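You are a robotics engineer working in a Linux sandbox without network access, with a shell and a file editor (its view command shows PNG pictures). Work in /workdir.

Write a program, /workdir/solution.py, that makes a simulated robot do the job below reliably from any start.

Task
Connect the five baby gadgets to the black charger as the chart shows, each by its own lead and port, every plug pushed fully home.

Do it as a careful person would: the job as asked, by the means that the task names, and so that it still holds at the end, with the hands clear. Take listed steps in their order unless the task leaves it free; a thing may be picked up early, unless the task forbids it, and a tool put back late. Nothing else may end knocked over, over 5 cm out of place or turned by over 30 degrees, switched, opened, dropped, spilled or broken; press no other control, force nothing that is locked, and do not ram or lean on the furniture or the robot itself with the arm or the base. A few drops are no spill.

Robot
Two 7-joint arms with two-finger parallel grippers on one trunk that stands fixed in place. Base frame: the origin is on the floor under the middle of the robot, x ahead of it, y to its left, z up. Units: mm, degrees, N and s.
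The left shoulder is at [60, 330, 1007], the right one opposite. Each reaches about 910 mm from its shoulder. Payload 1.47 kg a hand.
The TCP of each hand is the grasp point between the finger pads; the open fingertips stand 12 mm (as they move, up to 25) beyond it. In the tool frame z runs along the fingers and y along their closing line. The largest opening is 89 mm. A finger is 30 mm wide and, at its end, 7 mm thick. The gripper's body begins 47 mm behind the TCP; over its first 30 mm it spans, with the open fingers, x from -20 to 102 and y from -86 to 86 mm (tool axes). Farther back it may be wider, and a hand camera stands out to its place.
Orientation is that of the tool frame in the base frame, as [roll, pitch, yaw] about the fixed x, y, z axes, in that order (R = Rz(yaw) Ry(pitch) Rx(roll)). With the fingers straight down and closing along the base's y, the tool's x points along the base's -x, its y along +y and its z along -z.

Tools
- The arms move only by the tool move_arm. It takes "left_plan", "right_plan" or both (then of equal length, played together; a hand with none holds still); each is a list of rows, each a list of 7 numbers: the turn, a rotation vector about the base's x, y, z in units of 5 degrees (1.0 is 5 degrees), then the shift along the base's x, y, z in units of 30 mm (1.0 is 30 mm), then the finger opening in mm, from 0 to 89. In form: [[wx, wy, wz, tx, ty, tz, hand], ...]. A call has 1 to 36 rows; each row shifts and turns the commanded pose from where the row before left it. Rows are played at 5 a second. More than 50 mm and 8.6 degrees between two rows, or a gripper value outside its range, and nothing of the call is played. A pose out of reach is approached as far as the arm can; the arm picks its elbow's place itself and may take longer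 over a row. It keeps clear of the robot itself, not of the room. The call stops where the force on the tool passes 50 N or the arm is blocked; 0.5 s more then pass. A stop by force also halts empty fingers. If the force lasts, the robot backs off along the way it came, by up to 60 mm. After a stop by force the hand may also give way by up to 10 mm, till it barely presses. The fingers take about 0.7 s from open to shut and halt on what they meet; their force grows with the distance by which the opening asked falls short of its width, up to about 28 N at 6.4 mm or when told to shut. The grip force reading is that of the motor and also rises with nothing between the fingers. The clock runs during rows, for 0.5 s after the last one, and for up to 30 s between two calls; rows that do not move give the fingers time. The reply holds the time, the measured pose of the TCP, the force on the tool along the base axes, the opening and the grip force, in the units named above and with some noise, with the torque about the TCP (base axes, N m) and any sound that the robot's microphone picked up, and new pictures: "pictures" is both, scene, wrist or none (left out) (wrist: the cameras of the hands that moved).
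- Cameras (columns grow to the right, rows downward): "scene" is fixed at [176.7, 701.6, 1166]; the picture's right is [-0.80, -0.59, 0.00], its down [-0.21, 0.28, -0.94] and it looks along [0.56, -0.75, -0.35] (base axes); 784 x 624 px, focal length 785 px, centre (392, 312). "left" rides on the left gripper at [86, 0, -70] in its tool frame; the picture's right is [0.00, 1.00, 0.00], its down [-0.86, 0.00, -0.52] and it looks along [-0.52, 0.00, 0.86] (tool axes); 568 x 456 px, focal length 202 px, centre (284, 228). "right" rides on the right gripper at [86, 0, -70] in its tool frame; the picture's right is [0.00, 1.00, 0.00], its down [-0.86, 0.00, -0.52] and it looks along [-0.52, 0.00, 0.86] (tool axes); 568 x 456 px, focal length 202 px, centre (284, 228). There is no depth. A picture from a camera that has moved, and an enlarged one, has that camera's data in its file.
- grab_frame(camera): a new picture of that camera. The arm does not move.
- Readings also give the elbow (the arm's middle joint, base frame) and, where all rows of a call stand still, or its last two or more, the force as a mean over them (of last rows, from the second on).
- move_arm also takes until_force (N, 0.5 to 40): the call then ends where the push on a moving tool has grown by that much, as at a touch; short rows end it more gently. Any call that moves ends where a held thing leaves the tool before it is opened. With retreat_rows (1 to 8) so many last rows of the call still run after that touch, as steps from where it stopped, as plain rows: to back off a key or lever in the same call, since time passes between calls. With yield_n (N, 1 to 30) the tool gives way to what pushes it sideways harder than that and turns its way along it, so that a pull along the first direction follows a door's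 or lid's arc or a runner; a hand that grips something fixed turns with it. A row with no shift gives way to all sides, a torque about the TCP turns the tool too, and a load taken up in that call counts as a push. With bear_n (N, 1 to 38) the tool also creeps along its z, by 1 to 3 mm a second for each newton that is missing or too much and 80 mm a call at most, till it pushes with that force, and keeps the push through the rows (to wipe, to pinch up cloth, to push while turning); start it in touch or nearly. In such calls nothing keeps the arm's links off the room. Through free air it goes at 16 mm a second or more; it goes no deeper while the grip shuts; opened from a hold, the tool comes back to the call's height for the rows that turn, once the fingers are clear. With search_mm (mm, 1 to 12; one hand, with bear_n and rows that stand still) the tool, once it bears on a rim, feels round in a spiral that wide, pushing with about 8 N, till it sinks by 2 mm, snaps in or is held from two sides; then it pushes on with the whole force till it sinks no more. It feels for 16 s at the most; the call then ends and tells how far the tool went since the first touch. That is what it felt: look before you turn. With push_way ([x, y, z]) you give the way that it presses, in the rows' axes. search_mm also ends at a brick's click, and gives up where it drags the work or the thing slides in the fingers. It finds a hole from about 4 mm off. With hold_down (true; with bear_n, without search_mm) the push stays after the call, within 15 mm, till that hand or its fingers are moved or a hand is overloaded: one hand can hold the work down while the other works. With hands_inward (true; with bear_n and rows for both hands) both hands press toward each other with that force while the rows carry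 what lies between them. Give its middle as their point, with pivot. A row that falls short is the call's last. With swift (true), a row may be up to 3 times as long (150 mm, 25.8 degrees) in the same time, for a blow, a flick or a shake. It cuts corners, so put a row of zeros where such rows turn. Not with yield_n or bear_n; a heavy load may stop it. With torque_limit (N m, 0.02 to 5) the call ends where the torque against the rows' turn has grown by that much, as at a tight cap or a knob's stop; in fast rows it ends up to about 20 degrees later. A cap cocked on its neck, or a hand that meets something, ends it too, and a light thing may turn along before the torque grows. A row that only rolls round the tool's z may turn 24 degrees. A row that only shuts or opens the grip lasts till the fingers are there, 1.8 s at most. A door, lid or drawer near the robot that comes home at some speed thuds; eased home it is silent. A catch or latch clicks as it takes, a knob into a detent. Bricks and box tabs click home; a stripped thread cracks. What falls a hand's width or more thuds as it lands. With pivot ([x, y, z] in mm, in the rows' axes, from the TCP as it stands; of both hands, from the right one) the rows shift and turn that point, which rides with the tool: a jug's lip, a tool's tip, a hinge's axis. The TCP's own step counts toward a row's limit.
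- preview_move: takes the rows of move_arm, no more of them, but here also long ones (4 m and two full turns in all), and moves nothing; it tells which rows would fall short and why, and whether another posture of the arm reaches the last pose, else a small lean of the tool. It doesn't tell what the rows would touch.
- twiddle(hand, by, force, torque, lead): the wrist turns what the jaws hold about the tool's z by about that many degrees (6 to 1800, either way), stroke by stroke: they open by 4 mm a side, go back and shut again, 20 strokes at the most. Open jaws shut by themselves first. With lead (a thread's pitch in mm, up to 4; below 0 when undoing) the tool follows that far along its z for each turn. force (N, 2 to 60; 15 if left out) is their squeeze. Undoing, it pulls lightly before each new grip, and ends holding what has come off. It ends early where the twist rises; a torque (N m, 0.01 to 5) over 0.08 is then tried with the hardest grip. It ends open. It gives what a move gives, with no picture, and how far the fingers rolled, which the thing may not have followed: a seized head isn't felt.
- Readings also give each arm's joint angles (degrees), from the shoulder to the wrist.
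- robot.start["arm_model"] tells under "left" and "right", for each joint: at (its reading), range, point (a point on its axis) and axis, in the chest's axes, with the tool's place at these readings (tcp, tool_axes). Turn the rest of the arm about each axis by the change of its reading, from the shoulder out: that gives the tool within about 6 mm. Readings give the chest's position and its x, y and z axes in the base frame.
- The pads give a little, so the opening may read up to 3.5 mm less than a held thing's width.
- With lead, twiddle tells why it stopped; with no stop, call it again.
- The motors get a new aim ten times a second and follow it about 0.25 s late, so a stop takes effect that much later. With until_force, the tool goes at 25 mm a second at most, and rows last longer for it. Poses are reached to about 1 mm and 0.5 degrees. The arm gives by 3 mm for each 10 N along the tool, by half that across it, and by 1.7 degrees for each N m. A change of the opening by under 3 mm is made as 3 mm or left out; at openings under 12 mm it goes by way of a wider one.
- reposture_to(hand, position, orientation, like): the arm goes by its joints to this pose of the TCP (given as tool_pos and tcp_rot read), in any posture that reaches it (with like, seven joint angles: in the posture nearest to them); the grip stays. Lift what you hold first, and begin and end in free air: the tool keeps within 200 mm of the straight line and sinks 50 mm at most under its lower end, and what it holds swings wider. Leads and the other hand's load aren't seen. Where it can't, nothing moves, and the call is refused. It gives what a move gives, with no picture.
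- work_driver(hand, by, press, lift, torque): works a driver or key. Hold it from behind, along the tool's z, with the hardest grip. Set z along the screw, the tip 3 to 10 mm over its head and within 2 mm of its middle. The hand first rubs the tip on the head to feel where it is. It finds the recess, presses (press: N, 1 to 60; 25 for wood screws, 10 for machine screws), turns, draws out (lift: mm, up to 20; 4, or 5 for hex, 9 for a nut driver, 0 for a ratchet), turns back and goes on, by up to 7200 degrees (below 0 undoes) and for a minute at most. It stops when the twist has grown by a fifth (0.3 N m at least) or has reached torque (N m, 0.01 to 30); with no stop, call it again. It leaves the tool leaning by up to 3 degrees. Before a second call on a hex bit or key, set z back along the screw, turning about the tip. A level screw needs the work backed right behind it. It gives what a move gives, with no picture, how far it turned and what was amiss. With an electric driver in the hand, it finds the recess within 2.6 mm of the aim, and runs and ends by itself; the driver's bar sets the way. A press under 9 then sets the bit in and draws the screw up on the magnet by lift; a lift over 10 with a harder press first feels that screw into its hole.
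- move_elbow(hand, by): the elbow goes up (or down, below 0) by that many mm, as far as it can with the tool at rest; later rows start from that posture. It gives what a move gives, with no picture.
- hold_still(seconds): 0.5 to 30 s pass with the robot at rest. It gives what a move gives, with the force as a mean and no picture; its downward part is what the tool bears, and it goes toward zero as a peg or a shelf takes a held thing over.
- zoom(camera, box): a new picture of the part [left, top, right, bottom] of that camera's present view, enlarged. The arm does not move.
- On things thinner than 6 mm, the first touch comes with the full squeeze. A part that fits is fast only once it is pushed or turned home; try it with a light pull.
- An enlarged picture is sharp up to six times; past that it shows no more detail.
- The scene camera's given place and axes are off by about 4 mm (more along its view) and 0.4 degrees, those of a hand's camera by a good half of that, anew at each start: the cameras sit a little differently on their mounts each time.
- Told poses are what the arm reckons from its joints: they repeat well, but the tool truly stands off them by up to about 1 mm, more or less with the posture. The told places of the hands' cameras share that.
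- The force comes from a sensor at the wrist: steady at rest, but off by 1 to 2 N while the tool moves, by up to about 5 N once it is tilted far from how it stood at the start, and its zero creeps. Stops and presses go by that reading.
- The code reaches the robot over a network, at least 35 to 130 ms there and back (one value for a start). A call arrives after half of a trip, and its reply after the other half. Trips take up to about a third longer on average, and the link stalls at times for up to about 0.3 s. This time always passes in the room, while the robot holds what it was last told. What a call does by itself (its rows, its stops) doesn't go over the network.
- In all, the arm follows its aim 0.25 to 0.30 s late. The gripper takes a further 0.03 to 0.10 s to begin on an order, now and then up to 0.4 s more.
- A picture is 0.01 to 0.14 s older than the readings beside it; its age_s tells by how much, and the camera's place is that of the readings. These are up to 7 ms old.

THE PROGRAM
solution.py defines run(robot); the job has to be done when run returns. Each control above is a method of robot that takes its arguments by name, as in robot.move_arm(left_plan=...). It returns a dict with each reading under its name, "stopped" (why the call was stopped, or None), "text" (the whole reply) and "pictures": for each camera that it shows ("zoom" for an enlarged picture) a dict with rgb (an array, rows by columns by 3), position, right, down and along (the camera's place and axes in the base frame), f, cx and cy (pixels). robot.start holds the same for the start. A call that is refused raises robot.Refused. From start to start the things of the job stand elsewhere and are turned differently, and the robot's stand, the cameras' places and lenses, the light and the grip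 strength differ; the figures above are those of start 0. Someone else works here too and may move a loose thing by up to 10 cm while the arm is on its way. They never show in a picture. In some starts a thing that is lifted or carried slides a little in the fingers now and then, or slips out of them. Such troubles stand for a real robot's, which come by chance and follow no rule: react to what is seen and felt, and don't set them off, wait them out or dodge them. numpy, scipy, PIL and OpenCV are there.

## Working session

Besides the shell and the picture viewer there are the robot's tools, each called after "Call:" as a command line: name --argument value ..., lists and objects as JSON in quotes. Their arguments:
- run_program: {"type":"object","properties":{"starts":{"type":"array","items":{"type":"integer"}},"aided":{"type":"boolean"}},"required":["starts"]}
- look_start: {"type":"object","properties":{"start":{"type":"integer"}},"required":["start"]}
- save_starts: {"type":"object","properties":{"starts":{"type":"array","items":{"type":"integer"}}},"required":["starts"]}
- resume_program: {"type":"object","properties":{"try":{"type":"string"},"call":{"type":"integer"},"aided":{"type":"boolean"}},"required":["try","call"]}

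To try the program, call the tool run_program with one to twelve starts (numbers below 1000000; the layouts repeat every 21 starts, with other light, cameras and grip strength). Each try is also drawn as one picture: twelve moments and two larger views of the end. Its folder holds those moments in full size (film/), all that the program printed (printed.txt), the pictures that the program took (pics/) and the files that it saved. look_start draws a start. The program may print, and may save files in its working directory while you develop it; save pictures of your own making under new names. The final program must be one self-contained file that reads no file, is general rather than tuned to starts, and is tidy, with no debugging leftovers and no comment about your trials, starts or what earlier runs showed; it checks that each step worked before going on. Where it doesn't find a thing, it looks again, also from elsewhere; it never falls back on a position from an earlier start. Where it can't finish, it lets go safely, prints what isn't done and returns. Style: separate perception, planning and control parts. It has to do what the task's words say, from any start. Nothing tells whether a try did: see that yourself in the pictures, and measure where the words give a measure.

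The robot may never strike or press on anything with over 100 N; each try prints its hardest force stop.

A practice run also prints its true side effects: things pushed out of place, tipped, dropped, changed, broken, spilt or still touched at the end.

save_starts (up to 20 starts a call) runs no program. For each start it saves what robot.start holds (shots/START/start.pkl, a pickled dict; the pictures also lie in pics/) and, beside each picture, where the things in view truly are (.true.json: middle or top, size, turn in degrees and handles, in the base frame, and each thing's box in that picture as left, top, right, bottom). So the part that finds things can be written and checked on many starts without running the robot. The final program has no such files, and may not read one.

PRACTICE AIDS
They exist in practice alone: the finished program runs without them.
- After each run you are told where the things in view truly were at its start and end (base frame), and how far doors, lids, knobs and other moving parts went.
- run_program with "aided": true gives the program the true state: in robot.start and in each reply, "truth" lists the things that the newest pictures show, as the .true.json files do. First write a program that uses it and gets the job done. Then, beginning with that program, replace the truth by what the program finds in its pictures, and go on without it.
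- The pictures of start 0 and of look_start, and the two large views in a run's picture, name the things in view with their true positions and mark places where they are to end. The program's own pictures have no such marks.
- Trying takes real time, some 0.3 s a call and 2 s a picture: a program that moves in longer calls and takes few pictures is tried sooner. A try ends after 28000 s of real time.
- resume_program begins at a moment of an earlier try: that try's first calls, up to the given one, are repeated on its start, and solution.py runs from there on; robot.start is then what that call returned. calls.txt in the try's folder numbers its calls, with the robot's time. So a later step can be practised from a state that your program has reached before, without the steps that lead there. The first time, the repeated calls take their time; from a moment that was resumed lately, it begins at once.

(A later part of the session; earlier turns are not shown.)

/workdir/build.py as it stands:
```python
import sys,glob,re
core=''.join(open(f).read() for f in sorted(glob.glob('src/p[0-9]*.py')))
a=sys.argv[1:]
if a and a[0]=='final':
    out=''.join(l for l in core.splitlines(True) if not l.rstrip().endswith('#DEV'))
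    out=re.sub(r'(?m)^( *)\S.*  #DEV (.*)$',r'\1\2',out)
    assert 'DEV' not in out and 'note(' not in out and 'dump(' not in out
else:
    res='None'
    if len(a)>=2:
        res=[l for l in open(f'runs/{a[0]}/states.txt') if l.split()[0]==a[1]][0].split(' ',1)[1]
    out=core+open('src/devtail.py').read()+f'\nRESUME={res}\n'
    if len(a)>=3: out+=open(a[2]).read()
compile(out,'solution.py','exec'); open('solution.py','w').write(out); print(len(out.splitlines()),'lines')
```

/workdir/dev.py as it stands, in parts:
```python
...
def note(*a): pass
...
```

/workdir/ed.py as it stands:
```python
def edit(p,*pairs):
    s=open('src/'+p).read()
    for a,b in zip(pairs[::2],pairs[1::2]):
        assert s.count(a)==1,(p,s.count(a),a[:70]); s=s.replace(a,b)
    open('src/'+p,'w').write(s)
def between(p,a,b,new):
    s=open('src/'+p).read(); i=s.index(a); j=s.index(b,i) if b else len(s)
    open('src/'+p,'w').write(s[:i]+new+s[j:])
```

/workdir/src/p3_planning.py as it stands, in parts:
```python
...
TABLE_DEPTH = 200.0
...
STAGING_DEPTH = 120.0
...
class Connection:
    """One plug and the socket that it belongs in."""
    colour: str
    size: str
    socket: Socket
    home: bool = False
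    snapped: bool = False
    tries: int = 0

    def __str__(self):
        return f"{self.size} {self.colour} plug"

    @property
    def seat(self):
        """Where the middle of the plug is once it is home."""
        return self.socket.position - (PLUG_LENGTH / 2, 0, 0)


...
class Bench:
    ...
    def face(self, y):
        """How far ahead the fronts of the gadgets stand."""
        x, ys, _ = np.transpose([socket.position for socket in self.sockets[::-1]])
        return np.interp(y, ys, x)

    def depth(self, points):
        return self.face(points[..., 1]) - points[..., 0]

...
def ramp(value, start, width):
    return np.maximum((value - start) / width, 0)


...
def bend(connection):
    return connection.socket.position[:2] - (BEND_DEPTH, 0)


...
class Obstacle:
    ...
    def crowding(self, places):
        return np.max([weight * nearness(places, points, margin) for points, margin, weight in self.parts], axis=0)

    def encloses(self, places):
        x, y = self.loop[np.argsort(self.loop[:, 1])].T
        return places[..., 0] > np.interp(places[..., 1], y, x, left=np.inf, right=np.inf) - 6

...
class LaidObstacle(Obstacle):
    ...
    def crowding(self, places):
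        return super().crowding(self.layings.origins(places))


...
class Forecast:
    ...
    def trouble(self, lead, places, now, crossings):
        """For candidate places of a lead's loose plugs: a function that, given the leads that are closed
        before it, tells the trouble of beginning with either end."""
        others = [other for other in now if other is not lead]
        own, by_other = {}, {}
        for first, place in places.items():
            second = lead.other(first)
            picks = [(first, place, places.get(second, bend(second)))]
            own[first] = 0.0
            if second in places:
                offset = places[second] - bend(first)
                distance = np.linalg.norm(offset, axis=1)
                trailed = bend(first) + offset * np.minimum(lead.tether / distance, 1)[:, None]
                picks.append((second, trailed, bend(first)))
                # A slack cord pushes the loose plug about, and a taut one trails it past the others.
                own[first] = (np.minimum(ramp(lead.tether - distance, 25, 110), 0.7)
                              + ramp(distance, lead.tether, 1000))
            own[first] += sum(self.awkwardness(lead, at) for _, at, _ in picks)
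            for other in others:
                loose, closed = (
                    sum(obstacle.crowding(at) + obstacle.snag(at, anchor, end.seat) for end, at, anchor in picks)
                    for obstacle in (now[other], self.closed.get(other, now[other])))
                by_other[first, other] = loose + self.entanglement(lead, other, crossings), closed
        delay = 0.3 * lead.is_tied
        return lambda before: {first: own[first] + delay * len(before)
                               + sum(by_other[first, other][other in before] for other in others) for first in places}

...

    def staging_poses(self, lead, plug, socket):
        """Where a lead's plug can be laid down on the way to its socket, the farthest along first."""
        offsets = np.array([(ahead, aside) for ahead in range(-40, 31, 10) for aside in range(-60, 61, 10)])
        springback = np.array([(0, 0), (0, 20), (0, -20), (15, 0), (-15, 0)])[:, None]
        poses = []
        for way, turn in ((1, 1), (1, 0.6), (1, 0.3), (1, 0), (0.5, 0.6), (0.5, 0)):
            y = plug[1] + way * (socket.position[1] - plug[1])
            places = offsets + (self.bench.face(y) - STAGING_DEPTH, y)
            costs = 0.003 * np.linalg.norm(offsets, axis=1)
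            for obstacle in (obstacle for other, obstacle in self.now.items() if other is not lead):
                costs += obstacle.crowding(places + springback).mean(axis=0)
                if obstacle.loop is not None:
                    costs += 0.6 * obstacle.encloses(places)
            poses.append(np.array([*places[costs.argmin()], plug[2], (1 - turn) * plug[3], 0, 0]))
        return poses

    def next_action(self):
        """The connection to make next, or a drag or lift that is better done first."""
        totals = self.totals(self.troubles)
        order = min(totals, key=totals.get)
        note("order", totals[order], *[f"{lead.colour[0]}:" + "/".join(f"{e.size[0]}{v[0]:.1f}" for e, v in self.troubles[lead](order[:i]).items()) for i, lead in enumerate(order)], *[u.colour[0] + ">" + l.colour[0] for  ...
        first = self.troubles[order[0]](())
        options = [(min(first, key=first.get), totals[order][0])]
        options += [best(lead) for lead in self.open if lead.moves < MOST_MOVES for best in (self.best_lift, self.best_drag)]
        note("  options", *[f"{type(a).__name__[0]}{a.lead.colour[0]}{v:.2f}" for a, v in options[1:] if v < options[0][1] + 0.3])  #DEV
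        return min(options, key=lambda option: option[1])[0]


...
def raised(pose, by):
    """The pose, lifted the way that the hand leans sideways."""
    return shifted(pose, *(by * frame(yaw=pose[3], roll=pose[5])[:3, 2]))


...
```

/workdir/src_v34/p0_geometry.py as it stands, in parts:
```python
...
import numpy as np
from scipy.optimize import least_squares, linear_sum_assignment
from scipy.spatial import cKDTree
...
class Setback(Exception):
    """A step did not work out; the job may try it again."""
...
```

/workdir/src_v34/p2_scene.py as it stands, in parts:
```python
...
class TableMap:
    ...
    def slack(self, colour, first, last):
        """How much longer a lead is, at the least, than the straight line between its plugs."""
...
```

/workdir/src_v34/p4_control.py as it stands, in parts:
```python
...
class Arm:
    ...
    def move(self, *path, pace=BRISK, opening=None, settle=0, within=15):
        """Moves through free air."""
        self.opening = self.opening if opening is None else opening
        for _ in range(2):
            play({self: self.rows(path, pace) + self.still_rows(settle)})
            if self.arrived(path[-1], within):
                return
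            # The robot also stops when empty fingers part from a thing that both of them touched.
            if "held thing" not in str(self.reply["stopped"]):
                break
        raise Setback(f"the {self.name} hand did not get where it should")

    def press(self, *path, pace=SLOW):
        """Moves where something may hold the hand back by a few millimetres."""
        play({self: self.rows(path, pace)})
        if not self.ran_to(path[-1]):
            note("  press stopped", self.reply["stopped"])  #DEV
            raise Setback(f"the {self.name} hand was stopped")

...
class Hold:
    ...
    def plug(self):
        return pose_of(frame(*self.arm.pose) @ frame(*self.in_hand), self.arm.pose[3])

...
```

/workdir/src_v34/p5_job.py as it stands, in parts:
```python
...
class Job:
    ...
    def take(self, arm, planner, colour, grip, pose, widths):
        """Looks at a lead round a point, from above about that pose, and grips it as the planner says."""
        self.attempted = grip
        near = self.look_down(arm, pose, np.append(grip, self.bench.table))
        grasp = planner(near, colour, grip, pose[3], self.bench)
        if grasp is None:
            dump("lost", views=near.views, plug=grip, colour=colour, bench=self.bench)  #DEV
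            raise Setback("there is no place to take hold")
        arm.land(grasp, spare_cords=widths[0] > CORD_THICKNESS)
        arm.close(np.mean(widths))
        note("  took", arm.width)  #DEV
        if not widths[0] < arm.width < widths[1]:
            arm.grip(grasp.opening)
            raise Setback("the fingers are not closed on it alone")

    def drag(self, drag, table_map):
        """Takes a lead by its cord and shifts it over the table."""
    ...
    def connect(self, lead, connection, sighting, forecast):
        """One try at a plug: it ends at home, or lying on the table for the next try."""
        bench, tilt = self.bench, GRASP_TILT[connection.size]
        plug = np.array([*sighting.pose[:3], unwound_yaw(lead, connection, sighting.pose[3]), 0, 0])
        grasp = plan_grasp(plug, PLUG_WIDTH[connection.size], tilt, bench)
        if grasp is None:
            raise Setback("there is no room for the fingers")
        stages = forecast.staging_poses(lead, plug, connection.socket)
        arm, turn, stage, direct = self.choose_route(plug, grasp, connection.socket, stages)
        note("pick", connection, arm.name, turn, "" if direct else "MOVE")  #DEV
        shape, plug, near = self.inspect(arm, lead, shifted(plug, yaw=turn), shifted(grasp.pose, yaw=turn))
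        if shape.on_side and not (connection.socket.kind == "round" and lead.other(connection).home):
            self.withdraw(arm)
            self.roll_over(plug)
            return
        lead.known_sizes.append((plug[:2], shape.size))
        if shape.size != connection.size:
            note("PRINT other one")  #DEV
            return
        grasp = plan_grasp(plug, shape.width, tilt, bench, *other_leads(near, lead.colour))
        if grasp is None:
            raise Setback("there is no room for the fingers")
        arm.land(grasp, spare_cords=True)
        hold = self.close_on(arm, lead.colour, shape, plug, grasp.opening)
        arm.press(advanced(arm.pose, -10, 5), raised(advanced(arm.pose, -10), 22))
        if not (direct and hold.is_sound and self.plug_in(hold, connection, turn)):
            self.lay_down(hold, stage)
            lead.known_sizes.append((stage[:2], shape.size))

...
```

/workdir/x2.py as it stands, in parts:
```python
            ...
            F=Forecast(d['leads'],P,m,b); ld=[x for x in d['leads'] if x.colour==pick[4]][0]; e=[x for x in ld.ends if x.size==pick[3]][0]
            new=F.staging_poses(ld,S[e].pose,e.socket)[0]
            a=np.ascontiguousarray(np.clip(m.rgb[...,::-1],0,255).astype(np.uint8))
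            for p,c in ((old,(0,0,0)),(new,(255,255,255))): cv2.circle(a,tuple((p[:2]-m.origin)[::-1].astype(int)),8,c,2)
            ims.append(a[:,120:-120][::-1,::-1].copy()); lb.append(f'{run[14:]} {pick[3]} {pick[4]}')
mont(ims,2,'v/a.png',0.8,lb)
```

```bash
cd /workdir && cat > e.py <<'EOF'
from ed import *
between('p3_planning.py','    def staging_poses(','    def next_action(','''    def staging_poses(self, lead, connection, plug):
        """Where a lead's plug can be laid down on the way to its socket, the most useful first."""
        offsets = np.array([(ahead, aside) for ahead in range(-40, 51, 10) for aside in range(-60, 61, 10)])
        springback = np.array([(0, 0), (0, 20), (0, -20), (15, 0), (-15, 0)])[:, None]
        distance = connection.seat[1] - plug[1]
        turns = (1, 0.6, 0.3, 0) if lead.is_tied or abs(distance) < 150 else (0, 0.3, 0.6, 1)
        poses = []
        for way, turn in (*product([1], turns), (0.5, 0), (0.5, 0.6)):
            y, yaw = plug[1] + way * distance, (1 - turn) * plug[3]
            places = offsets + (self.bench.face(y) - STAGING_DEPTH, y)
            costs = 0.003 * np.linalg.norm(offsets, axis=1)
            # The cord of a plug that points ahead bows out behind it, which takes room on the table and slack.
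            bow = max(1 - abs(yaw) / 90, 0)
            if lead.is_tied:
                reach = np.linalg.norm(places - bend(lead.other(connection)), axis=1)
                costs += ramp(reach + 70 * bow, lead.tether - 25, 20) + ramp(self.bench.depth(places), 140, 40)
            else:
                costs += ramp(self.bench.depth(places) + 105 * bow, TABLE_DEPTH - 30, 15)
            for obstacle in (obstacle for other, obstacle in self.now.items() if other is not lead):
                costs += obstacle.crowding(places + springback).mean(axis=0)
                if obstacle.loop is not None:
                    costs += 0.6 * obstacle.encloses(places)
            poses.append(np.array([*places[costs.argmin()], plug[2], yaw, 0, 0]))
        return poses

''')
edit('p3_planning.py',
'''    snapped: bool = False
    tries: int = 0
''','''    snapped: bool = False
    changes_hands: bool = False
    tries: int = 0
''',
'''                              + ramp(distance, lead.tether, 1000))
''','''                              + ramp(distance, lead.tether, 1000) + 0.3 * first.changes_hands)
''')
edit('p5_job.py',
'forecast.staging_poses(lead, plug, connection.socket)','forecast.staging_poses(lead, connection, plug)',
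'''        note("pick", connection, arm.name, turn, "" if direct else "MOVE")  #DEV
''','''        note("pick", connection, arm.name, turn, "" if direct else "MOVE")  #DEV
        if not (direct or lead.is_tied or connection.changes_hands):
            # This is safer with the other end plugged in, so the order is weighed once more.
            connection.changes_hands = True
            return
''',
'''            raise Setback("the fingers are not closed on it alone")
''','''            raise Setback("the fingers are not closed on it alone")
        arm.press(raised(arm.pose, 5))
''')
edit('p4_control.py',
'''            # The robot also stops when empty fingers part from a thing that both of them touched.
            if "held thing" not in str(self.reply["stopped"]):
                break
''','''            # A call also ends at a pose out of reach, and where empty fingers part from a thing that they touched.
            if not self.reply["stopped"]:
                path = path[1:] or path
            elif "held thing" not in str(self.reply["stopped"]):
                break
''')
edit('p0_geometry.py','import least_squares, linear_sum_assignment','import linear_sum_assignment')
EOF
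python e.py && grep -n "least_squares\|cache\b" src/*.py; python build.py; sed -n 350,375p src/p3_planning.py
sed -i "s/02\[18\]\*/02[189]*/; s/F.staging_poses(ld,S\[e\].pose,e.socket)\[0\]/F.staging_poses(ld,e,np.array([*S[e].pose[:3],unwound_yaw(ld,e,S[e].pose[3]),0,0]))[0]/; s/{pick\[4\]}')/{pick[4]} tied={ld.is_tied} yaw={new[3]:.0f} d={b.depth(new):.0f} L={ld.length:.0f}')/" x2.py; cat dev.py | head -30; python x2.py
```

```text
src/p0_geometry.py:8:from functools import cache, reduce
src/p3_planning.py:356:        @cache
2254 lines
        delay = 0.3 * lead.is_tied
        return lambda before: {first: own[first] + delay * len(before)
                               + sum(by_other[first, other][other in before] for other in others) for first in places}

    def totals(self, troubles):
        """The trouble in all for each order of the open leads."""
        @cache
        def least(lead, before):
            return reduce(np.minimum, troubles[lead](before).values())

        return {order: sum(least(lead, frozenset(order[:index])) for index, lead in enumerate(order))
                for order in permutations(self.open)}

    def best_drag(self, lead):
        """The drag of a lead that leaves the least trouble in all, its own included, and that trouble."""
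        loose = [end for end in lead.ends if end in self.places]
        cord = self.table_map.points(lead.colour)
        cord = cord[np.unique(cord // 16, axis=0, return_index=True)[1]]
        to_plug = cKDTree([self.places[end] for end in loose]).query(cord)[0]
        cord = cord[(to_plug > 40) & (to_plug < 190)]
        if len(cord) == 0:
            return None, np.inf
        steps = np.array([(x, y) for x in range(-90, 91, 15) for y in range(-200, 201, 20) if np.hypot(x, y) > 25])
        grips, shifts = np.repeat(cord, len(steps), axis=0), np.tile(steps, (len(cord), 1))
        goals = grips + shifts
        others = {other: obstacle for other, obstacle in self.now.items() if other is not lead}
from util import L,glob,bgr,mont
import json,time,pickle
import sys
for _f in sorted(glob.glob('src/p[0-9]*.py')): exec(compile(open(_f).read(),_f,'exec'))
np.set_printoptions(suppress=True,linewidth=170,precision=2)
def truth(s):
    T={}
    for f in glob.glob(f'shots/{s%21}/pics/*.true.json'):
        for t in json.load(open(f))['things']: T[t['name']]=t
    return T
PAL=dict(red=(0,0,255),yellow=(0,255,255),green=(0,255,0),blue=(255,80,0),purple=(255,0,255))
def drawmap(m,k=1):
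    a=np.ascontiguousarray(m.rgb[...,::-1].astype(np.uint8)); b=np.zeros_like(a)
    for c in PAL: b[m.masks[c]]=PAL[c]
    b=cv2.resize(b,None,fx=k,fy=k,interpolation=0); a=cv2.resize(a,None,fx=k,fy=k)
    for c in PAL:
        for s in m.plugs(c):
            u=(s.pose[:2]-m.origin)[::-1]*k; d=np.array([np.sin(np.radians(s.pose[3])),np.cos(np.radians(s.pose[3]))])*25*k
            cv2.arrowedLine(b,tuple(u.astype(int)),tuple((u+d).astype(int)),(255,255,255),1)
    return a[::-1,::-1].copy(),b[::-1,::-1].copy()
def note(*a): pass
def dump(*a,**k): pass
def _un(o):
    if isinstance(o,list): return [_un(x) for x in o]
    if isinstance(o,dict):
        d={k:_un(v) for k,v in o.items() if k!='_c'}
        if o.get('_c')=='View': d['rgb']=cv2.imdecode(d['rgb'],1)
        if '_c' in o:
            x=object.__new__(globals()[o['_c']]); vars(x).update(d); return x
        return d
```

View /workdir/v/a.png

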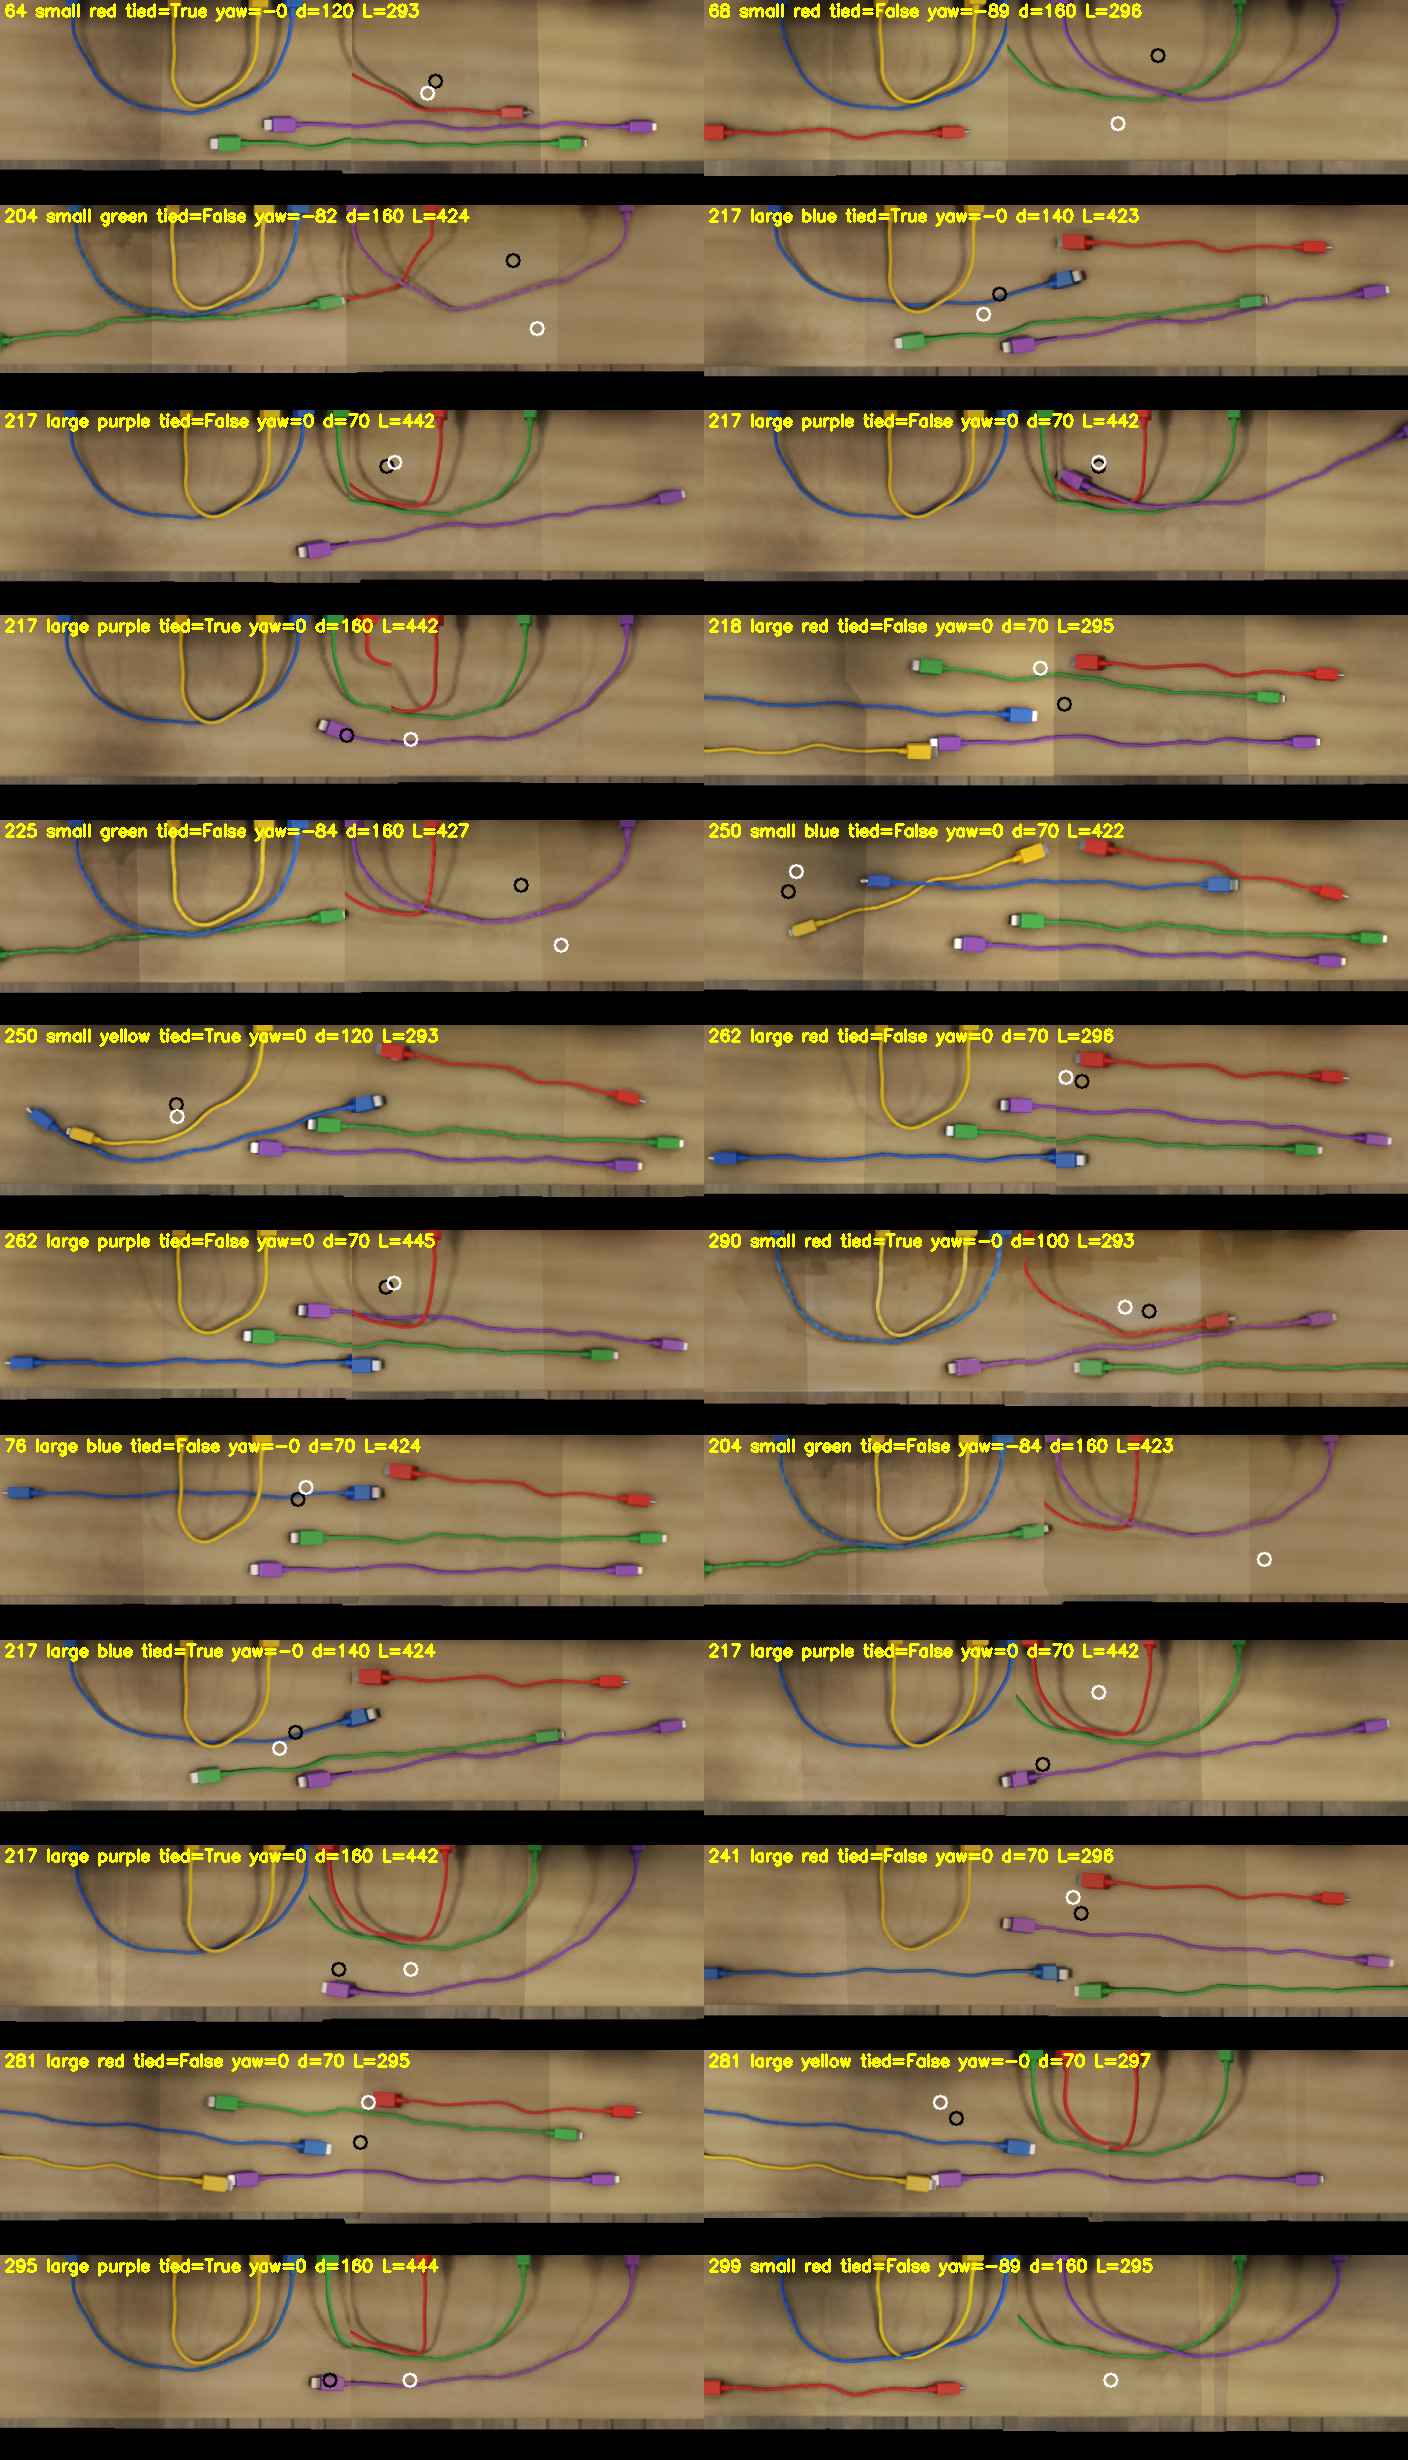

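```bash
cd /workdir && rm -rf src_v35 && cp -r src src_v35 && python build.py
```

```text
2254 lines
```

Call:
run_program --starts '[299,295,217,204,233,281,336,339,340,342,345,347]'

```text
start 299: the program ran to its end; ended at 748 s after 557 calls; force stops 0; side effects: none; picture: runs/030_start299/film.png
truly, at the start (base frame, mm): yellow lead middle [600.0, 171.0, 743.0]; large yellow plug middle [645.0, 31.0, 746.0], turned -167.0 degrees; small yellow plug middle [553.0, 310.0, 746.0], turned 16.0 degrees; blue lead middle [597.0, 150.0, 745.0]; large blue plug middle [577.0, -61.0, 746.0], turned 175.0 degrees; small blue plug middle [615.0, 362.0, 746.0], turned -2.0 degrees; green lead middle [588.0, 53.0, 746.0]; large green plug middle [597.0, 265.0, 749.0], turned 62.0 degrees; small green plug middle [579.0, -158.0, 747.0], turned 89.0 degrees; red lead middle [601.0, -158.0, 743.0]; large red plug middle [639.0, -17.0, 746.0], turned -23.0 degrees; small red plug middle [581.0, -304.0, 746.0], turned 173.0 degrees; purple lead middle [519.0, -93.0, 743.0]; large purple plug middle [528.0, 129.0, 746.0], turned -2.0 degrees; small purple plug middle [509.0, -314.0, 746.0], turned 178.0 degrees; sound machine middle [709.0, 262.0, 781.0], turned -90.0 degrees
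truly, at the end (base frame, mm): yellow lead middle [596.0, 211.0, 767.0]; large yellow plug middle [674.0, 156.0, 777.0], turned -90.0 degrees; small yellow plug middle [673.0, 262.0, 777.0], turned -90.0 degrees; blue lead middle [583.0, 245.0, 758.0]; large blue plug middle [674.0, 118.0, 777.0], turned -90.0 degrees; small blue plug middle [675.0, 372.0, 778.0], turned -90.0 degrees; green lead middle [588.0, -58.0, 761.0]; large green plug middle [674.0, 80.0, 777.0], turned -89.0 degrees; small green plug middle [673.0, -193.0, 777.0], turned -90.0 degrees; red lead middle [600.0, -23.0, 763.0]; large red plug middle [674.0, 42.0, 777.0], turned -90.0 degrees; small red plug middle [675.0, -83.0, 777.0], turned -90.0 degrees; purple lead middle [590.0, -149.0, 760.0]; large purple plug middle [674.0, 4.0, 777.0], turned -89.0 degrees; small purple plug middle [673.0, -303.0, 777.0], turned -90.0 degrees; stroller fan middle [727.0, -193.0, 820.0], turned -90.0 degrees
All ten plugs are home.

start 295: the program ran to its end; ended at 990 s after 811 calls; force stops 0; side effects: none; picture: runs/030_start295/film.png
truly, at the start (base frame, mm): yellow lead middle [666.0, 238.0, 743.0]; large yellow plug middle [684.0, 91.0, 746.0], turned -173.0 degrees; small yellow plug middle [648.0, 383.0, 746.0], turned 7.0 degrees; blue lead middle [618.0, 68.0, 743.0]; large blue plug middle [646.0, -142.0, 746.0], turned -174.0 degrees; small blue plug middle [595.0, 278.0, 746.0], turned 0.0 degrees; green lead middle [613.0, 46.0, 744.0]; large green plug middle [632.0, 257.0, 746.0], turned -1.0 degrees; small green plug middle [592.0, -165.0, 746.0], turned 175.0 degrees; red lead middle [629.0, -106.0, 744.0]; large red plug middle [684.0, 28.0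, 746.0], turned -33.0 degrees; small red plug middle [612.0, -251.0, 746.0], turned 179.0 degrees; purple lead middle [577.0, -116.0, 743.0]; large purple plug middle [577.0, 106.0, 746.0], turned 0.0 degrees; small purple plug middle [575.0, -337.0, 746.0], turned 180.0 degrees; stroller fan middle [744.0, -196.0, 820.0], turned -87.0 degrees
truly, at the end (base frame, mm): yellow lead middle [646.0, 202.0, 768.0]; large yellow plug middle [724.0, 151.0, 777.0], turned -90.0 degrees; small yellow plug middle [723.0, 245.0, 777.0], turned -90.0 degrees; blue lead middle [631.0, 234.0, 757.0]; large blue plug middle [724.0, 113.0, 777.0], turned -90.0 degrees; small blue plug middle [725.0, 359.0, 777.0], turned -90.0 degrees; green lead middle [638.0, -60.0, 757.0]; large green plug middle [724.0, 75.0, 778.0], turned -90.0 degrees; small green plug middle [723.0, -196.0, 777.0], turned -90.0 degrees; red lead middle [648.0, -25.0, 769.0]; large red plug middle [724.0, 37.0, 777.0], turned -90.0 degrees; small red plug middle [725.0, -84.0, 778.0], turned -90.0 degrees; purple lead middle [565.0, -220.0, 749.0]; large purple plug middle [579.0, -56.0, 746.0], turned -60.0 degrees; small purple plug middle [723.0, -317.0, 777.0], turned -90.0 degrees; stroller fan middle [777.0, -196.0, 820.0], turned -90.0 degrees
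Not pushed home: large purple plug

start 217: the program ran to its end; ended at 606 s after 517 calls; force stops 0; side effects: none; picture: runs/030_start217/film.png
truly, at the start (base frame, mm): yellow lead middle [665.0, 198.0, 743.0]; large yellow plug middle [679.0, 51.0, 746.0], turned -175.0 degrees; small yellow plug middle [652.0, 343.0, 746.0], turned 5.0 degrees; blue lead middle [643.0, 63.0, 743.0]; large blue plug middle [660.0, -149.0, 746.0], turned -175.0 degrees; small blue plug middle [627.0, 275.0, 746.0], turned 5.0 degrees; green lead middle [589.0, -50.0, 743.0]; large green plug middle [564.0, 161.0, 746.0], turned 7.0 degrees; small green plug middle [613.0, -260.0, 746.0], turned -173.0 degrees; red lead middle [684.0, -192.0, 743.0]; large red plug middle [687.0, -44.0, 746.0], turned -1.0 degrees; small red plug middle [681.0, -340.0, 746.0], turned 179.0 degrees; purple lead middle [593.0, -193.0, 743.0]; large purple plug middle [560.0, 27.0, 746.0], turned 9.0 degrees; small purple plug middle [626.0, -412.0, 746.0], turned -171.0 degrees
truly, at the end (base frame, mm): yellow lead middle [645.0, 150.0, 768.0]; large yellow plug middle [724.0, 102.0, 777.0], turned -90.0 degrees; small yellow plug middle [723.0, 193.0, 777.0], turned -90.0 degrees; blue lead middle [634.0, 194.0, 757.0]; large blue plug middle [724.0, 64.0, 777.0], turned -90.0 degrees; small blue plug middle [725.0, 323.0, 777.0], turned -90.0 degrees; green lead middle [637.0, -108.0, 757.0]; large green plug middle [724.0, 26.0, 777.0], turned -90.0 degrees; small green plug middle [723.0, -243.0, 777.0], turned -90.0 degrees; red lead middle [650.0, -79.0, 764.0]; large red plug middle [724.0, -12.0, 777.0], turned -90.0 degrees; small red plug middle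 [725.0, -142.0, 778.0], turned -90.0 degrees; purple lead middle [639.0, -202.0, 761.0]; large purple plug middle [724.0, -49.0, 778.0], turned -90.0 degrees; small purple plug middle [723.0, -356.0, 777.0], turned -91.0 degrees; stroller fan middle [777.0, -243.0, 820.0], turned -90.0 degrees
All ten plugs are home.

start 204: the program ran to its end; ended at 777 s after 580 calls; force stops 0; side effects: none; picture: runs/030_start204/film.png
truly, at the start (base frame, mm): yellow lead middle [627.0, 283.0, 743.0]; large yellow plug middle [632.0, 135.0, 746.0], turned -178.0 degrees; small yellow plug middle [622.0, 429.0, 746.0], turned 2.0 degrees; blue lead middle [599.0, 170.0, 743.0]; large blue plug middle [603.0, -42.0, 746.0], turned 178.0 degrees; small blue plug middle [587.0, 383.0, 746.0], turned 3.0 degrees; green lead middle [537.0, 94.0, 743.0]; large green plug middle [515.0, 305.0, 746.0], turned 6.0 degrees; small green plug middle [559.0, -116.0, 746.0], turned -174.0 degrees; red lead middle [620.0, -82.0, 743.0]; large red plug middle [622.0, 66.0, 746.0], turned 1.0 degrees; small red plug middle [609.0, -229.0, 746.0], turned 176.0 degrees; purple lead middle [532.0, -25.0, 743.0]; large purple plug middle [509.0, 196.0, 746.0], turned 6.0 degrees; small purple plug middle [554.0, -245.0, 746.0], turned -174.0 degrees; sound machine middle [698.0, 305.0, 781.0], turned -90.0 degrees
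truly, at the end (base frame, mm): yellow lead middle [596.0, 256.0, 768.0]; large yellow plug middle [674.0, 203.0, 777.0], turned -90.0 degrees; small yellow plug middle [673.0, 305.0, 777.0], turned -90.0 degrees; blue lead middle [582.0, 290.0, 757.0]; large blue plug middle [674.0, 165.0, 777.0], turned -90.0 degrees; small blue plug middle [675.0, 414.0, 777.0], turned -90.0 degrees; green lead middle [587.0, -7.0, 757.0]; large green plug middle [674.0, 127.0, 777.0], turned -89.0 degrees; small green plug middle [673.0, -142.0, 777.0], turned -90.0 degrees; red lead middle [599.0, 24.0, 764.0]; large red plug middle [674.0, 89.0, 777.0], turned -90.0 degrees; small red plug middle [675.0, -36.0, 777.0], turned -90.0 degrees; purple lead middle [588.0, -101.0, 762.0]; large purple plug middle [674.0, 51.0, 777.0], turned -90.0 degrees; small purple plug middle [673.0, -255.0, 778.0], turned -90.0 degrees; stroller fan middle [727.0, -142.0, 820.0], turned -90.0 degrees
All ten plugs are home.

start 233: the program ran to its end; ended at 634 s after 488 calls; force stops 0; side effects: none; picture: runs/030_start233/film.png
truly, at the start (base frame, mm): yellow lead middle [616.0, 186.0, 743.0]; large yellow plug middle [627.0, 39.0, 746.0], turned -174.0 degrees; small yellow plug middle [596.0, 331.0, 746.0], turned 14.0 degrees; blue lead middle [595.0, 48.0, 743.0]; large blue plug middle [599.0, -165.0, 746.0], turned -180.0 degrees; small blue plug middle [594.0, 260.0, 746.0], turned -5.0 degrees; green lead middle [567.0, -90.0, 743.0]; large green plug middle [571.0, 122.0, 746.0], turned -1.0 degrees; small green plug middle [563.0, -302.0, 746.0], turned 179.0 degrees; red lead middle [625.0, -236.0, 743.0]; large red plug middle [627.0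, -88.0, 746.0], turned -1.0 degrees; small red plug middle [623.0, -383.0, 746.0], turned 179.0 degrees; purple lead middle [542.0, -157.0, 743.0]; large purple plug middle [529.0, 65.0, 746.0], turned 3.0 degrees; small purple plug middle [554.0, -378.0, 746.0], turned -177.0 degrees; stroller fan middle [726.0, -243.0, 820.0], turned -90.0 degrees
truly, at the end (base frame, mm): yellow lead middle [597.0, 159.0, 766.0]; large yellow plug middle [674.0, 105.0, 777.0], turned -89.0 degrees; small yellow plug middle [673.0, 200.0, 777.0], turned -90.0 degrees; blue lead middle [581.0, 191.0, 757.0]; large blue plug middle [674.0, 68.0, 777.0], turned -90.0 degrees; small blue plug middle [675.0, 315.0, 777.0], turned -90.0 degrees; green lead middle [587.0, -107.0, 759.0]; large green plug middle [674.0, 29.0, 777.0], turned -90.0 degrees; small green plug middle [673.0, -243.0, 777.0], turned -90.0 degrees; red lead middle [600.0, -73.0, 763.0]; large red plug middle [674.0, -9.0, 777.0], turned -90.0 degrees; small red plug middle [675.0, -133.0, 777.0], turned -90.0 degrees; purple lead middle [590.0, -200.0, 760.0]; large purple plug middle [674.0, -47.0, 777.0], turned -90.0 degrees; small purple plug middle [673.0, -355.0, 777.0], turned -90.0 degrees; stroller fan middle [727.0, -243.0, 820.0], turned -90.0 degrees
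All ten plugs are home.

start 281: the program ran to its end; ended at 692 s after 523 calls; force stops 0; side effects: none; picture: runs/030_start281/film.png
truly, at the start (base frame, mm): yellow lead middle [629.0, 159.0, 743.0]; large yellow plug middle [624.0, 11.0, 746.0], turned 178.0 degrees; small yellow plug middle [633.0, 305.0, 746.0], turned -2.0 degrees; blue lead middle [583.0, 26.0, 743.0]; large blue plug middle [600.0, -185.0, 746.0], turned -170.0 degrees; small blue plug middle [582.0, 239.0, 746.0], turned 2.0 degrees; green lead middle [599.0, -75.0, 743.0]; large green plug middle [619.0, 136.0, 746.0], turned -5.0 degrees; small green plug middle [581.0, -286.0, 746.0], turned 179.0 degrees; red lead middle [617.0, -212.0, 743.0]; large red plug middle [624.0, -64.0, 746.0], turned -3.0 degrees; small red plug middle [609.0, -359.0, 746.0], turned 177.0 degrees; purple lead middle [524.0, -110.0, 743.0]; large purple plug middle [523.0, 112.0, 746.0], turned 0.0 degrees; small purple plug middle [525.0, -331.0, 746.0], turned -180.0 degrees; milk warmer middle [705.0, -140.0, 806.0], turned -90.0 degrees
truly, at the end (base frame, mm): yellow lead middle [596.0, 157.0, 768.0]; large yellow plug middle [674.0, 102.0, 777.0], turned -89.0 degrees; small yellow plug middle [673.0, 206.0, 777.0], turned -90.0 degrees; blue lead middle [582.0, 190.0, 757.0]; large blue plug middle [674.0, 65.0, 777.0], turned -90.0 degrees; small blue plug middle [675.0, 315.0, 778.0], turned -90.0 degrees; green lead middle [587.0, -107.0, 757.0]; large green plug middle [674.0, 26.0, 777.0], turned -90.0 degrees; small green plug middle [673.0, -242.0, 777.0], turned -90.0 degrees; red lead middle [600.0, -78.0, 764.0]; large red plug middle [674.0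, -12.0, 777.0], turned -90.0 degrees; small red plug middle [675.0, -141.0, 777.0], turned -90.0 degrees; purple lead middle [589.0, -202.0, 762.0]; large purple plug middle [674.0, -49.0, 778.0], turned -90.0 degrees; small purple plug middle [673.0, -357.0, 777.0], turned -91.0 degrees; stroller fan middle [727.0, -243.0, 820.0], turned -90.0 degrees
All ten plugs are home.

start 336: the program ran to its end; ended at 745 s after 556 calls; force stops 0; side effects: none; picture: runs/030_start336/film.png
truly, at the start (base frame, mm): yellow lead middle [674.0, 219.0, 743.0]; large yellow plug middle [679.0, 71.0, 746.0], turned -178.0 degrees; small yellow plug middle [669.0, 365.0, 746.0], turned 2.0 degrees; blue lead middle [623.0, 118.0, 743.0]; large blue plug middle [644.0, -93.0, 746.0], turned -173.0 degrees; small blue plug middle [596.0, 329.0, 746.0], turned 11.0 degrees; green lead middle [573.0, -4.0, 744.0]; large green plug middle [575.0, 207.0, 746.0], turned 7.0 degrees; small green plug middle [550.0, -214.0, 746.0], turned 174.0 degrees; red lead middle [655.0, -162.0, 743.0]; large red plug middle [679.0, -17.0, 746.0], turned -9.0 degrees; small red plug middle [631.0, -308.0, 746.0], turned 171.0 degrees; purple lead middle [562.0, -75.0, 743.0]; large purple plug middle [559.0, 148.0, 746.0], turned 1.0 degrees; small purple plug middle [566.0, -296.0, 746.0], turned 180.0 degrees
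truly, at the end (base frame, mm): yellow lead middle [645.0, 205.0, 768.0]; large yellow plug middle [724.0, 157.0, 777.0], turned -90.0 degrees; small yellow plug middle [723.0, 248.0, 777.0], turned -90.0 degrees; blue lead middle [629.0, 238.0, 757.0]; large blue plug middle [724.0, 119.0, 777.0], turned -90.0 degrees; small blue plug middle [725.0, 358.0, 777.0], turned -90.0 degrees; green lead middle [638.0, -56.0, 757.0]; large green plug middle [724.0, 81.0, 777.0], turned -90.0 degrees; small green plug middle [723.0, -193.0, 777.0], turned -90.0 degrees; red lead middle [650.0, -22.0, 764.0]; large red plug middle [724.0, 43.0, 777.0], turned -90.0 degrees; small red plug middle [725.0, -84.0, 777.0], turned -90.0 degrees; purple lead middle [640.0, -149.0, 762.0]; large purple plug middle [724.0, 5.0, 778.0], turned -90.0 degrees; small purple plug middle [723.0, -305.0, 777.0], turned -91.0 degrees; stroller fan middle [777.0, -193.0, 820.0], turned -90.0 degrees
All ten plugs are home.

start 339: the program ran to its end; ended at 617 s after 503 calls; force stops 0; side effects: none; picture: runs/030_start339/film.png
truly, at the start (base frame, mm): yellow lead middle [624.0, 213.0, 743.0]; large yellow plug middle [643.0, 66.0, 746.0], turned -173.0 degrees; small yellow plug middle [606.0, 358.0, 746.0], turned 7.0 degrees; blue lead middle [608.0, 75.0, 743.0]; large blue plug middle [594.0, -137.0, 746.0], turned 176.0 degrees; small blue plug middle [634.0, 286.0, 746.0], turned -11.0 degrees; green lead middle [572.0, -2.0, 743.0]; large green plug middle [558.0, 210.0, 746.0], turned 4.0 degrees; small green plug middle [585.0, -212.0, 746.0], turned -176.0 degrees; red lead middle [620.0, -159.0, 743.0]; large red plug middle [635.0,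 -13.0, 746.0], turned -6.0 degrees; small red plug middle [605.0, -306.0, 746.0], turned 174.0 degrees; purple lead middle [531.0, -196.0, 743.0]; large purple plug middle [532.0, 26.0, 746.0], turned 0.0 degrees; small purple plug middle [529.0, -417.0, 746.0], turned 180.0 degrees; milk warmer middle [709.0, -141.0, 806.0], turned -89.0 degrees
truly, at the end (base frame, mm): yellow lead middle [596.0, 160.0, 768.0]; large yellow plug middle [674.0, 108.0, 777.0], turned -89.0 degrees; small yellow plug middle [673.0, 206.0, 777.0], turned -90.0 degrees; blue lead middle [581.0, 193.0, 757.0]; large blue plug middle [674.0, 70.0, 777.0], turned -90.0 degrees; small blue plug middle [675.0, 316.0, 778.0], turned -90.0 degrees; green lead middle [589.0, -105.0, 757.0]; large green plug middle [674.0, 31.0, 777.0], turned -90.0 degrees; small green plug middle [673.0, -243.0, 777.0], turned -90.0 degrees; red lead middle [601.0, -75.0, 764.0]; large red plug middle [674.0, -7.0, 777.0], turned -90.0 degrees; small red plug middle [675.0, -141.0, 777.0], turned -90.0 degrees; purple lead middle [589.0, -197.0, 762.0]; large purple plug middle [674.0, -45.0, 777.0], turned -90.0 degrees; small purple plug middle [673.0, -352.0, 777.0], turned -91.0 degrees; stroller fan middle [727.0, -243.0, 820.0], turned -90.0 degrees
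All ten plugs are home.

start 340: the program ran to its end; ended at 661 s after 499 calls; force stops 0; side effects: none; picture: runs/030_start340/film.png
truly, at the start (base frame, mm): yellow lead middle [635.0, 171.0, 743.0]; large yellow plug middle [644.0, 24.0, 746.0], turned -176.0 degrees; small yellow plug middle [626.0, 317.0, 746.0], turned 4.0 degrees; blue lead middle [607.0, -26.0, 743.0]; large blue plug middle [596.0, -238.0, 746.0], turned 177.0 degrees; small blue plug middle [618.0, 187.0, 746.0], turned -3.0 degrees; green lead middle [541.0, -39.0, 743.0]; large green plug middle [526.0, 173.0, 746.0], turned 5.0 degrees; small green plug middle [552.0, -250.0, 746.0], turned -177.0 degrees; red lead middle [636.0, -190.0, 743.0]; large red plug middle [642.0, -43.0, 746.0], turned -2.0 degrees; small red plug middle [630.0, -338.0, 746.0], turned 178.0 degrees; purple lead middle [534.0, -204.0, 743.0]; large purple plug middle [525.0, 19.0, 746.0], turned 3.0 degrees; small purple plug middle [541.0, -425.0, 746.0], turned -178.0 degrees; stroller fan middle [726.0, -243.0, 820.0], turned -90.0 degrees
truly, at the end (base frame, mm): yellow lead middle [596.0, 153.0, 767.0]; large yellow plug middle [674.0, 101.0, 777.0], turned -90.0 degrees; small yellow plug middle [673.0, 201.0, 777.0], turned -90.0 degrees; blue lead middle [582.0, 187.0, 757.0]; large blue plug middle [674.0, 63.0, 777.0], turned -90.0 degrees; small blue plug middle [675.0, 311.0, 777.0], turned -90.0 degrees; green lead middle [587.0, -108.0, 757.0]; large green plug middle [674.0, 25.0, 777.0], turned -90.0 degrees; small green plug middle [673.0, -243.0, 777.0], turned -90.0 degrees; red lead middle [600.0, -80.0, 764.0]; large red plug middle [674.0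, -13.0, 777.0], turned -90.0 degrees; small red plug middle [675.0, -142.0, 777.0], turned -90.0 degrees; purple lead middle [588.0, -202.0, 761.0]; large purple plug middle [674.0, -51.0, 777.0], turned -90.0 degrees; small purple plug middle [673.0, -355.0, 777.0], turned -90.0 degrees; stroller fan middle [727.0, -243.0, 820.0], turned -90.0 degrees
All ten plugs are home.

start 342: the program ran to its end; ended at 594 s after 484 calls; force stops 0; side effects: none; picture: runs/030_start342/film.png
truly, at the start (base frame, mm): yellow lead middle [630.0, 193.0, 743.0]; large yellow plug middle [640.0, 46.0, 746.0], turned -176.0 degrees; small yellow plug middle [620.0, 339.0, 746.0], turned 4.0 degrees; blue lead middle [589.0, 67.0, 743.0]; large blue plug middle [606.0, -144.0, 746.0], turned -176.0 degrees; small blue plug middle [574.0, 280.0, 746.0], turned 4.0 degrees; green lead middle [541.0, -56.0, 743.0]; large green plug middle [527.0, 156.0, 746.0], turned 4.0 degrees; small green plug middle [555.0, -267.0, 746.0], turned -176.0 degrees; red lead middle [625.0, -212.0, 743.0]; large red plug middle [627.0, -65.0, 746.0], turned -1.0 degrees; small red plug middle [622.0, -360.0, 746.0], turned 179.0 degrees; purple lead middle [578.0, -216.0, 743.0]; large purple plug middle [582.0, 6.0, 746.0], turned -1.0 degrees; small purple plug middle [574.0, -437.0, 746.0], turned 179.0 degrees; sound machine middle [715.0, 209.0, 781.0], turned -89.0 degrees
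truly, at the end (base frame, mm): yellow lead middle [596.0, 161.0, 768.0]; large yellow plug middle [674.0, 108.0, 777.0], turned -90.0 degrees; small yellow plug middle [673.0, 208.0, 777.0], turned -90.0 degrees; blue lead middle [581.0, 193.0, 757.0]; large blue plug middle [674.0, 71.0, 777.0], turned -90.0 degrees; small blue plug middle [675.0, 316.0, 777.0], turned -90.0 degrees; green lead middle [589.0, -105.0, 757.0]; large green plug middle [674.0, 32.0, 777.0], turned -90.0 degrees; small green plug middle [673.0, -243.0, 777.0], turned -90.0 degrees; red lead middle [600.0, -72.0, 764.0]; large red plug middle [674.0, -6.0, 777.0], turned -90.0 degrees; small red plug middle [675.0, -135.0, 777.0], turned -90.0 degrees; purple lead middle [590.0, -197.0, 762.0]; large purple plug middle [674.0, -44.0, 777.0], turned -90.0 degrees; small purple plug middle [673.0, -353.0, 777.0], turned -90.0 degrees; stroller fan middle [727.0, -243.0, 820.0], turned -90.0 degrees
All ten plugs are home.

start 345: the program ran to its end; ended at 788 s after 589 calls; force stops 0; side effects: none; picture: runs/030_start345/film.png
truly, at the start (base frame, mm): yellow lead middle [669.0, 268.0, 743.0]; large yellow plug middle [671.0, 121.0, 746.0], turned -179.0 degrees; small yellow plug middle [666.0, 414.0, 746.0], turned 1.0 degrees; blue lead middle [641.0, 104.0, 743.0]; large blue plug middle [631.0, -108.0, 746.0], turned 178.0 degrees; small blue plug middle [653.0, 316.0, 746.0], turned -3.0 degrees; green lead middle [615.0, 28.0, 743.0]; large green plug middle [610.0, 241.0, 746.0], turned 1.0 degrees; small green plug middle [621.0, -183.0, 746.0], turned -177.0 degrees; red lead middle [671.0, -152.0, 743.0]; large red plug middle [682.0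, -5.0, 746.0], turned -4.0 degrees; small red plug middle [661.0, -299.0, 746.0], turned 176.0 degrees; purple lead middle [591.0, -147.0, 743.0]; large purple plug middle [572.0, 75.0, 746.0], turned 5.0 degrees; small purple plug middle [609.0, -367.0, 746.0], turned -175.0 degrees; stroller fan middle [771.0, -187.0, 820.0], turned -89.0 degrees
truly, at the end (base frame, mm): yellow lead middle [646.0, 206.0, 768.0]; large yellow plug middle [724.0, 154.0, 777.0], turned -90.0 degrees; small yellow plug middle [723.0, 252.0, 778.0], turned -90.0 degrees; blue lead middle [638.0, 250.0, 757.0]; large blue plug middle [724.0, 116.0, 777.0], turned -90.0 degrees; small blue plug middle [725.0, 385.0, 778.0], turned -90.0 degrees; green lead middle [635.0, -55.0, 760.0]; large green plug middle [724.0, 78.0, 777.0], turned -90.0 degrees; small green plug middle [723.0, -187.0, 777.0], turned -90.0 degrees; red lead middle [649.0, -24.0, 764.0]; large red plug middle [724.0, 40.0, 777.0], turned -91.0 degrees; small red plug middle [725.0, -84.0, 777.0], turned -90.0 degrees; purple lead middle [637.0, -146.0, 759.0]; large purple plug middle [724.0, 2.0, 777.0], turned -90.0 degrees; small purple plug middle [723.0, -296.0, 777.0], turned -90.0 degrees; stroller fan middle [777.0, -187.0, 820.0], turned -90.0 degrees
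All ten plugs are home.

start 347: the program ran to its end; ended at 701 s after 530 calls; force stops 0; side effects: none; picture: runs/030_start347/film.png
truly, at the start (base frame, mm): yellow lead middle [626.0, 268.0, 743.0]; large yellow plug middle [637.0, 120.0, 746.0], turned -176.0 degrees; small yellow plug middle [615.0, 413.0, 746.0], turned 4.0 degrees; blue lead middle [606.0, -17.0, 743.0]; large blue plug middle [608.0, -229.0, 746.0], turned -180.0 degrees; small blue plug middle [605.0, 196.0, 746.0], turned 0.0 degrees; green lead middle [545.0, 63.0, 743.0]; large green plug middle [531.0, 275.0, 746.0], turned 3.0 degrees; small green plug middle [579.0, -145.0, 746.0], turned -166.0 degrees; red lead middle [626.0, -211.0, 743.0]; large red plug middle [626.0, -63.0, 746.0], turned 0.0 degrees; small red plug middle [626.0, -359.0, 746.0], turned 180.0 degrees; purple lead middle [547.0, -151.0, 743.0]; large purple plug middle [513.0, 69.0, 746.0], turned 9.0 degrees; small purple plug middle [583.0, -369.0, 746.0], turned -171.0 degrees; stroller fan middle [726.0, -193.0, 820.0], turned -90.0 degrees
truly, at the end (base frame, mm): yellow lead middle [596.0, 208.0, 768.0]; large yellow plug middle [674.0, 157.0, 777.0], turned -90.0 degrees; small yellow plug middle [673.0, 251.0, 778.0], turned -91.0 degrees; blue lead middle [581.0, 242.0, 758.0]; large blue plug middle [674.0, 119.0, 777.0], turned -90.0 degrees; small blue plug middle [675.0, 364.0, 778.0], turned -90.0 degrees; green lead middle [588.0, -55.0, 757.0]; large green plug middle [674.0, 81.0, 777.0], turned -90.0 degrees; small green plug middle [673.0, -192.0, 777.0], turned -90.0 degrees; red lead middle [596.0, -42.0, 764.0]; large red plug middle [674.0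, 6.0, 777.0], turned -92.0 degrees; small red plug middle [675.0, -84.0, 777.0], turned -90.0 degrees; purple lead middle [606.0, -130.0, 770.0]; large purple plug middle [674.0, 43.0, 778.0], turned -90.0 degrees; small purple plug middle [673.0, -304.0, 777.0], turned -91.0 degrees; stroller fan middle [727.0, -193.0, 820.0], turned -90.0 degrees
All ten plugs are home.
```

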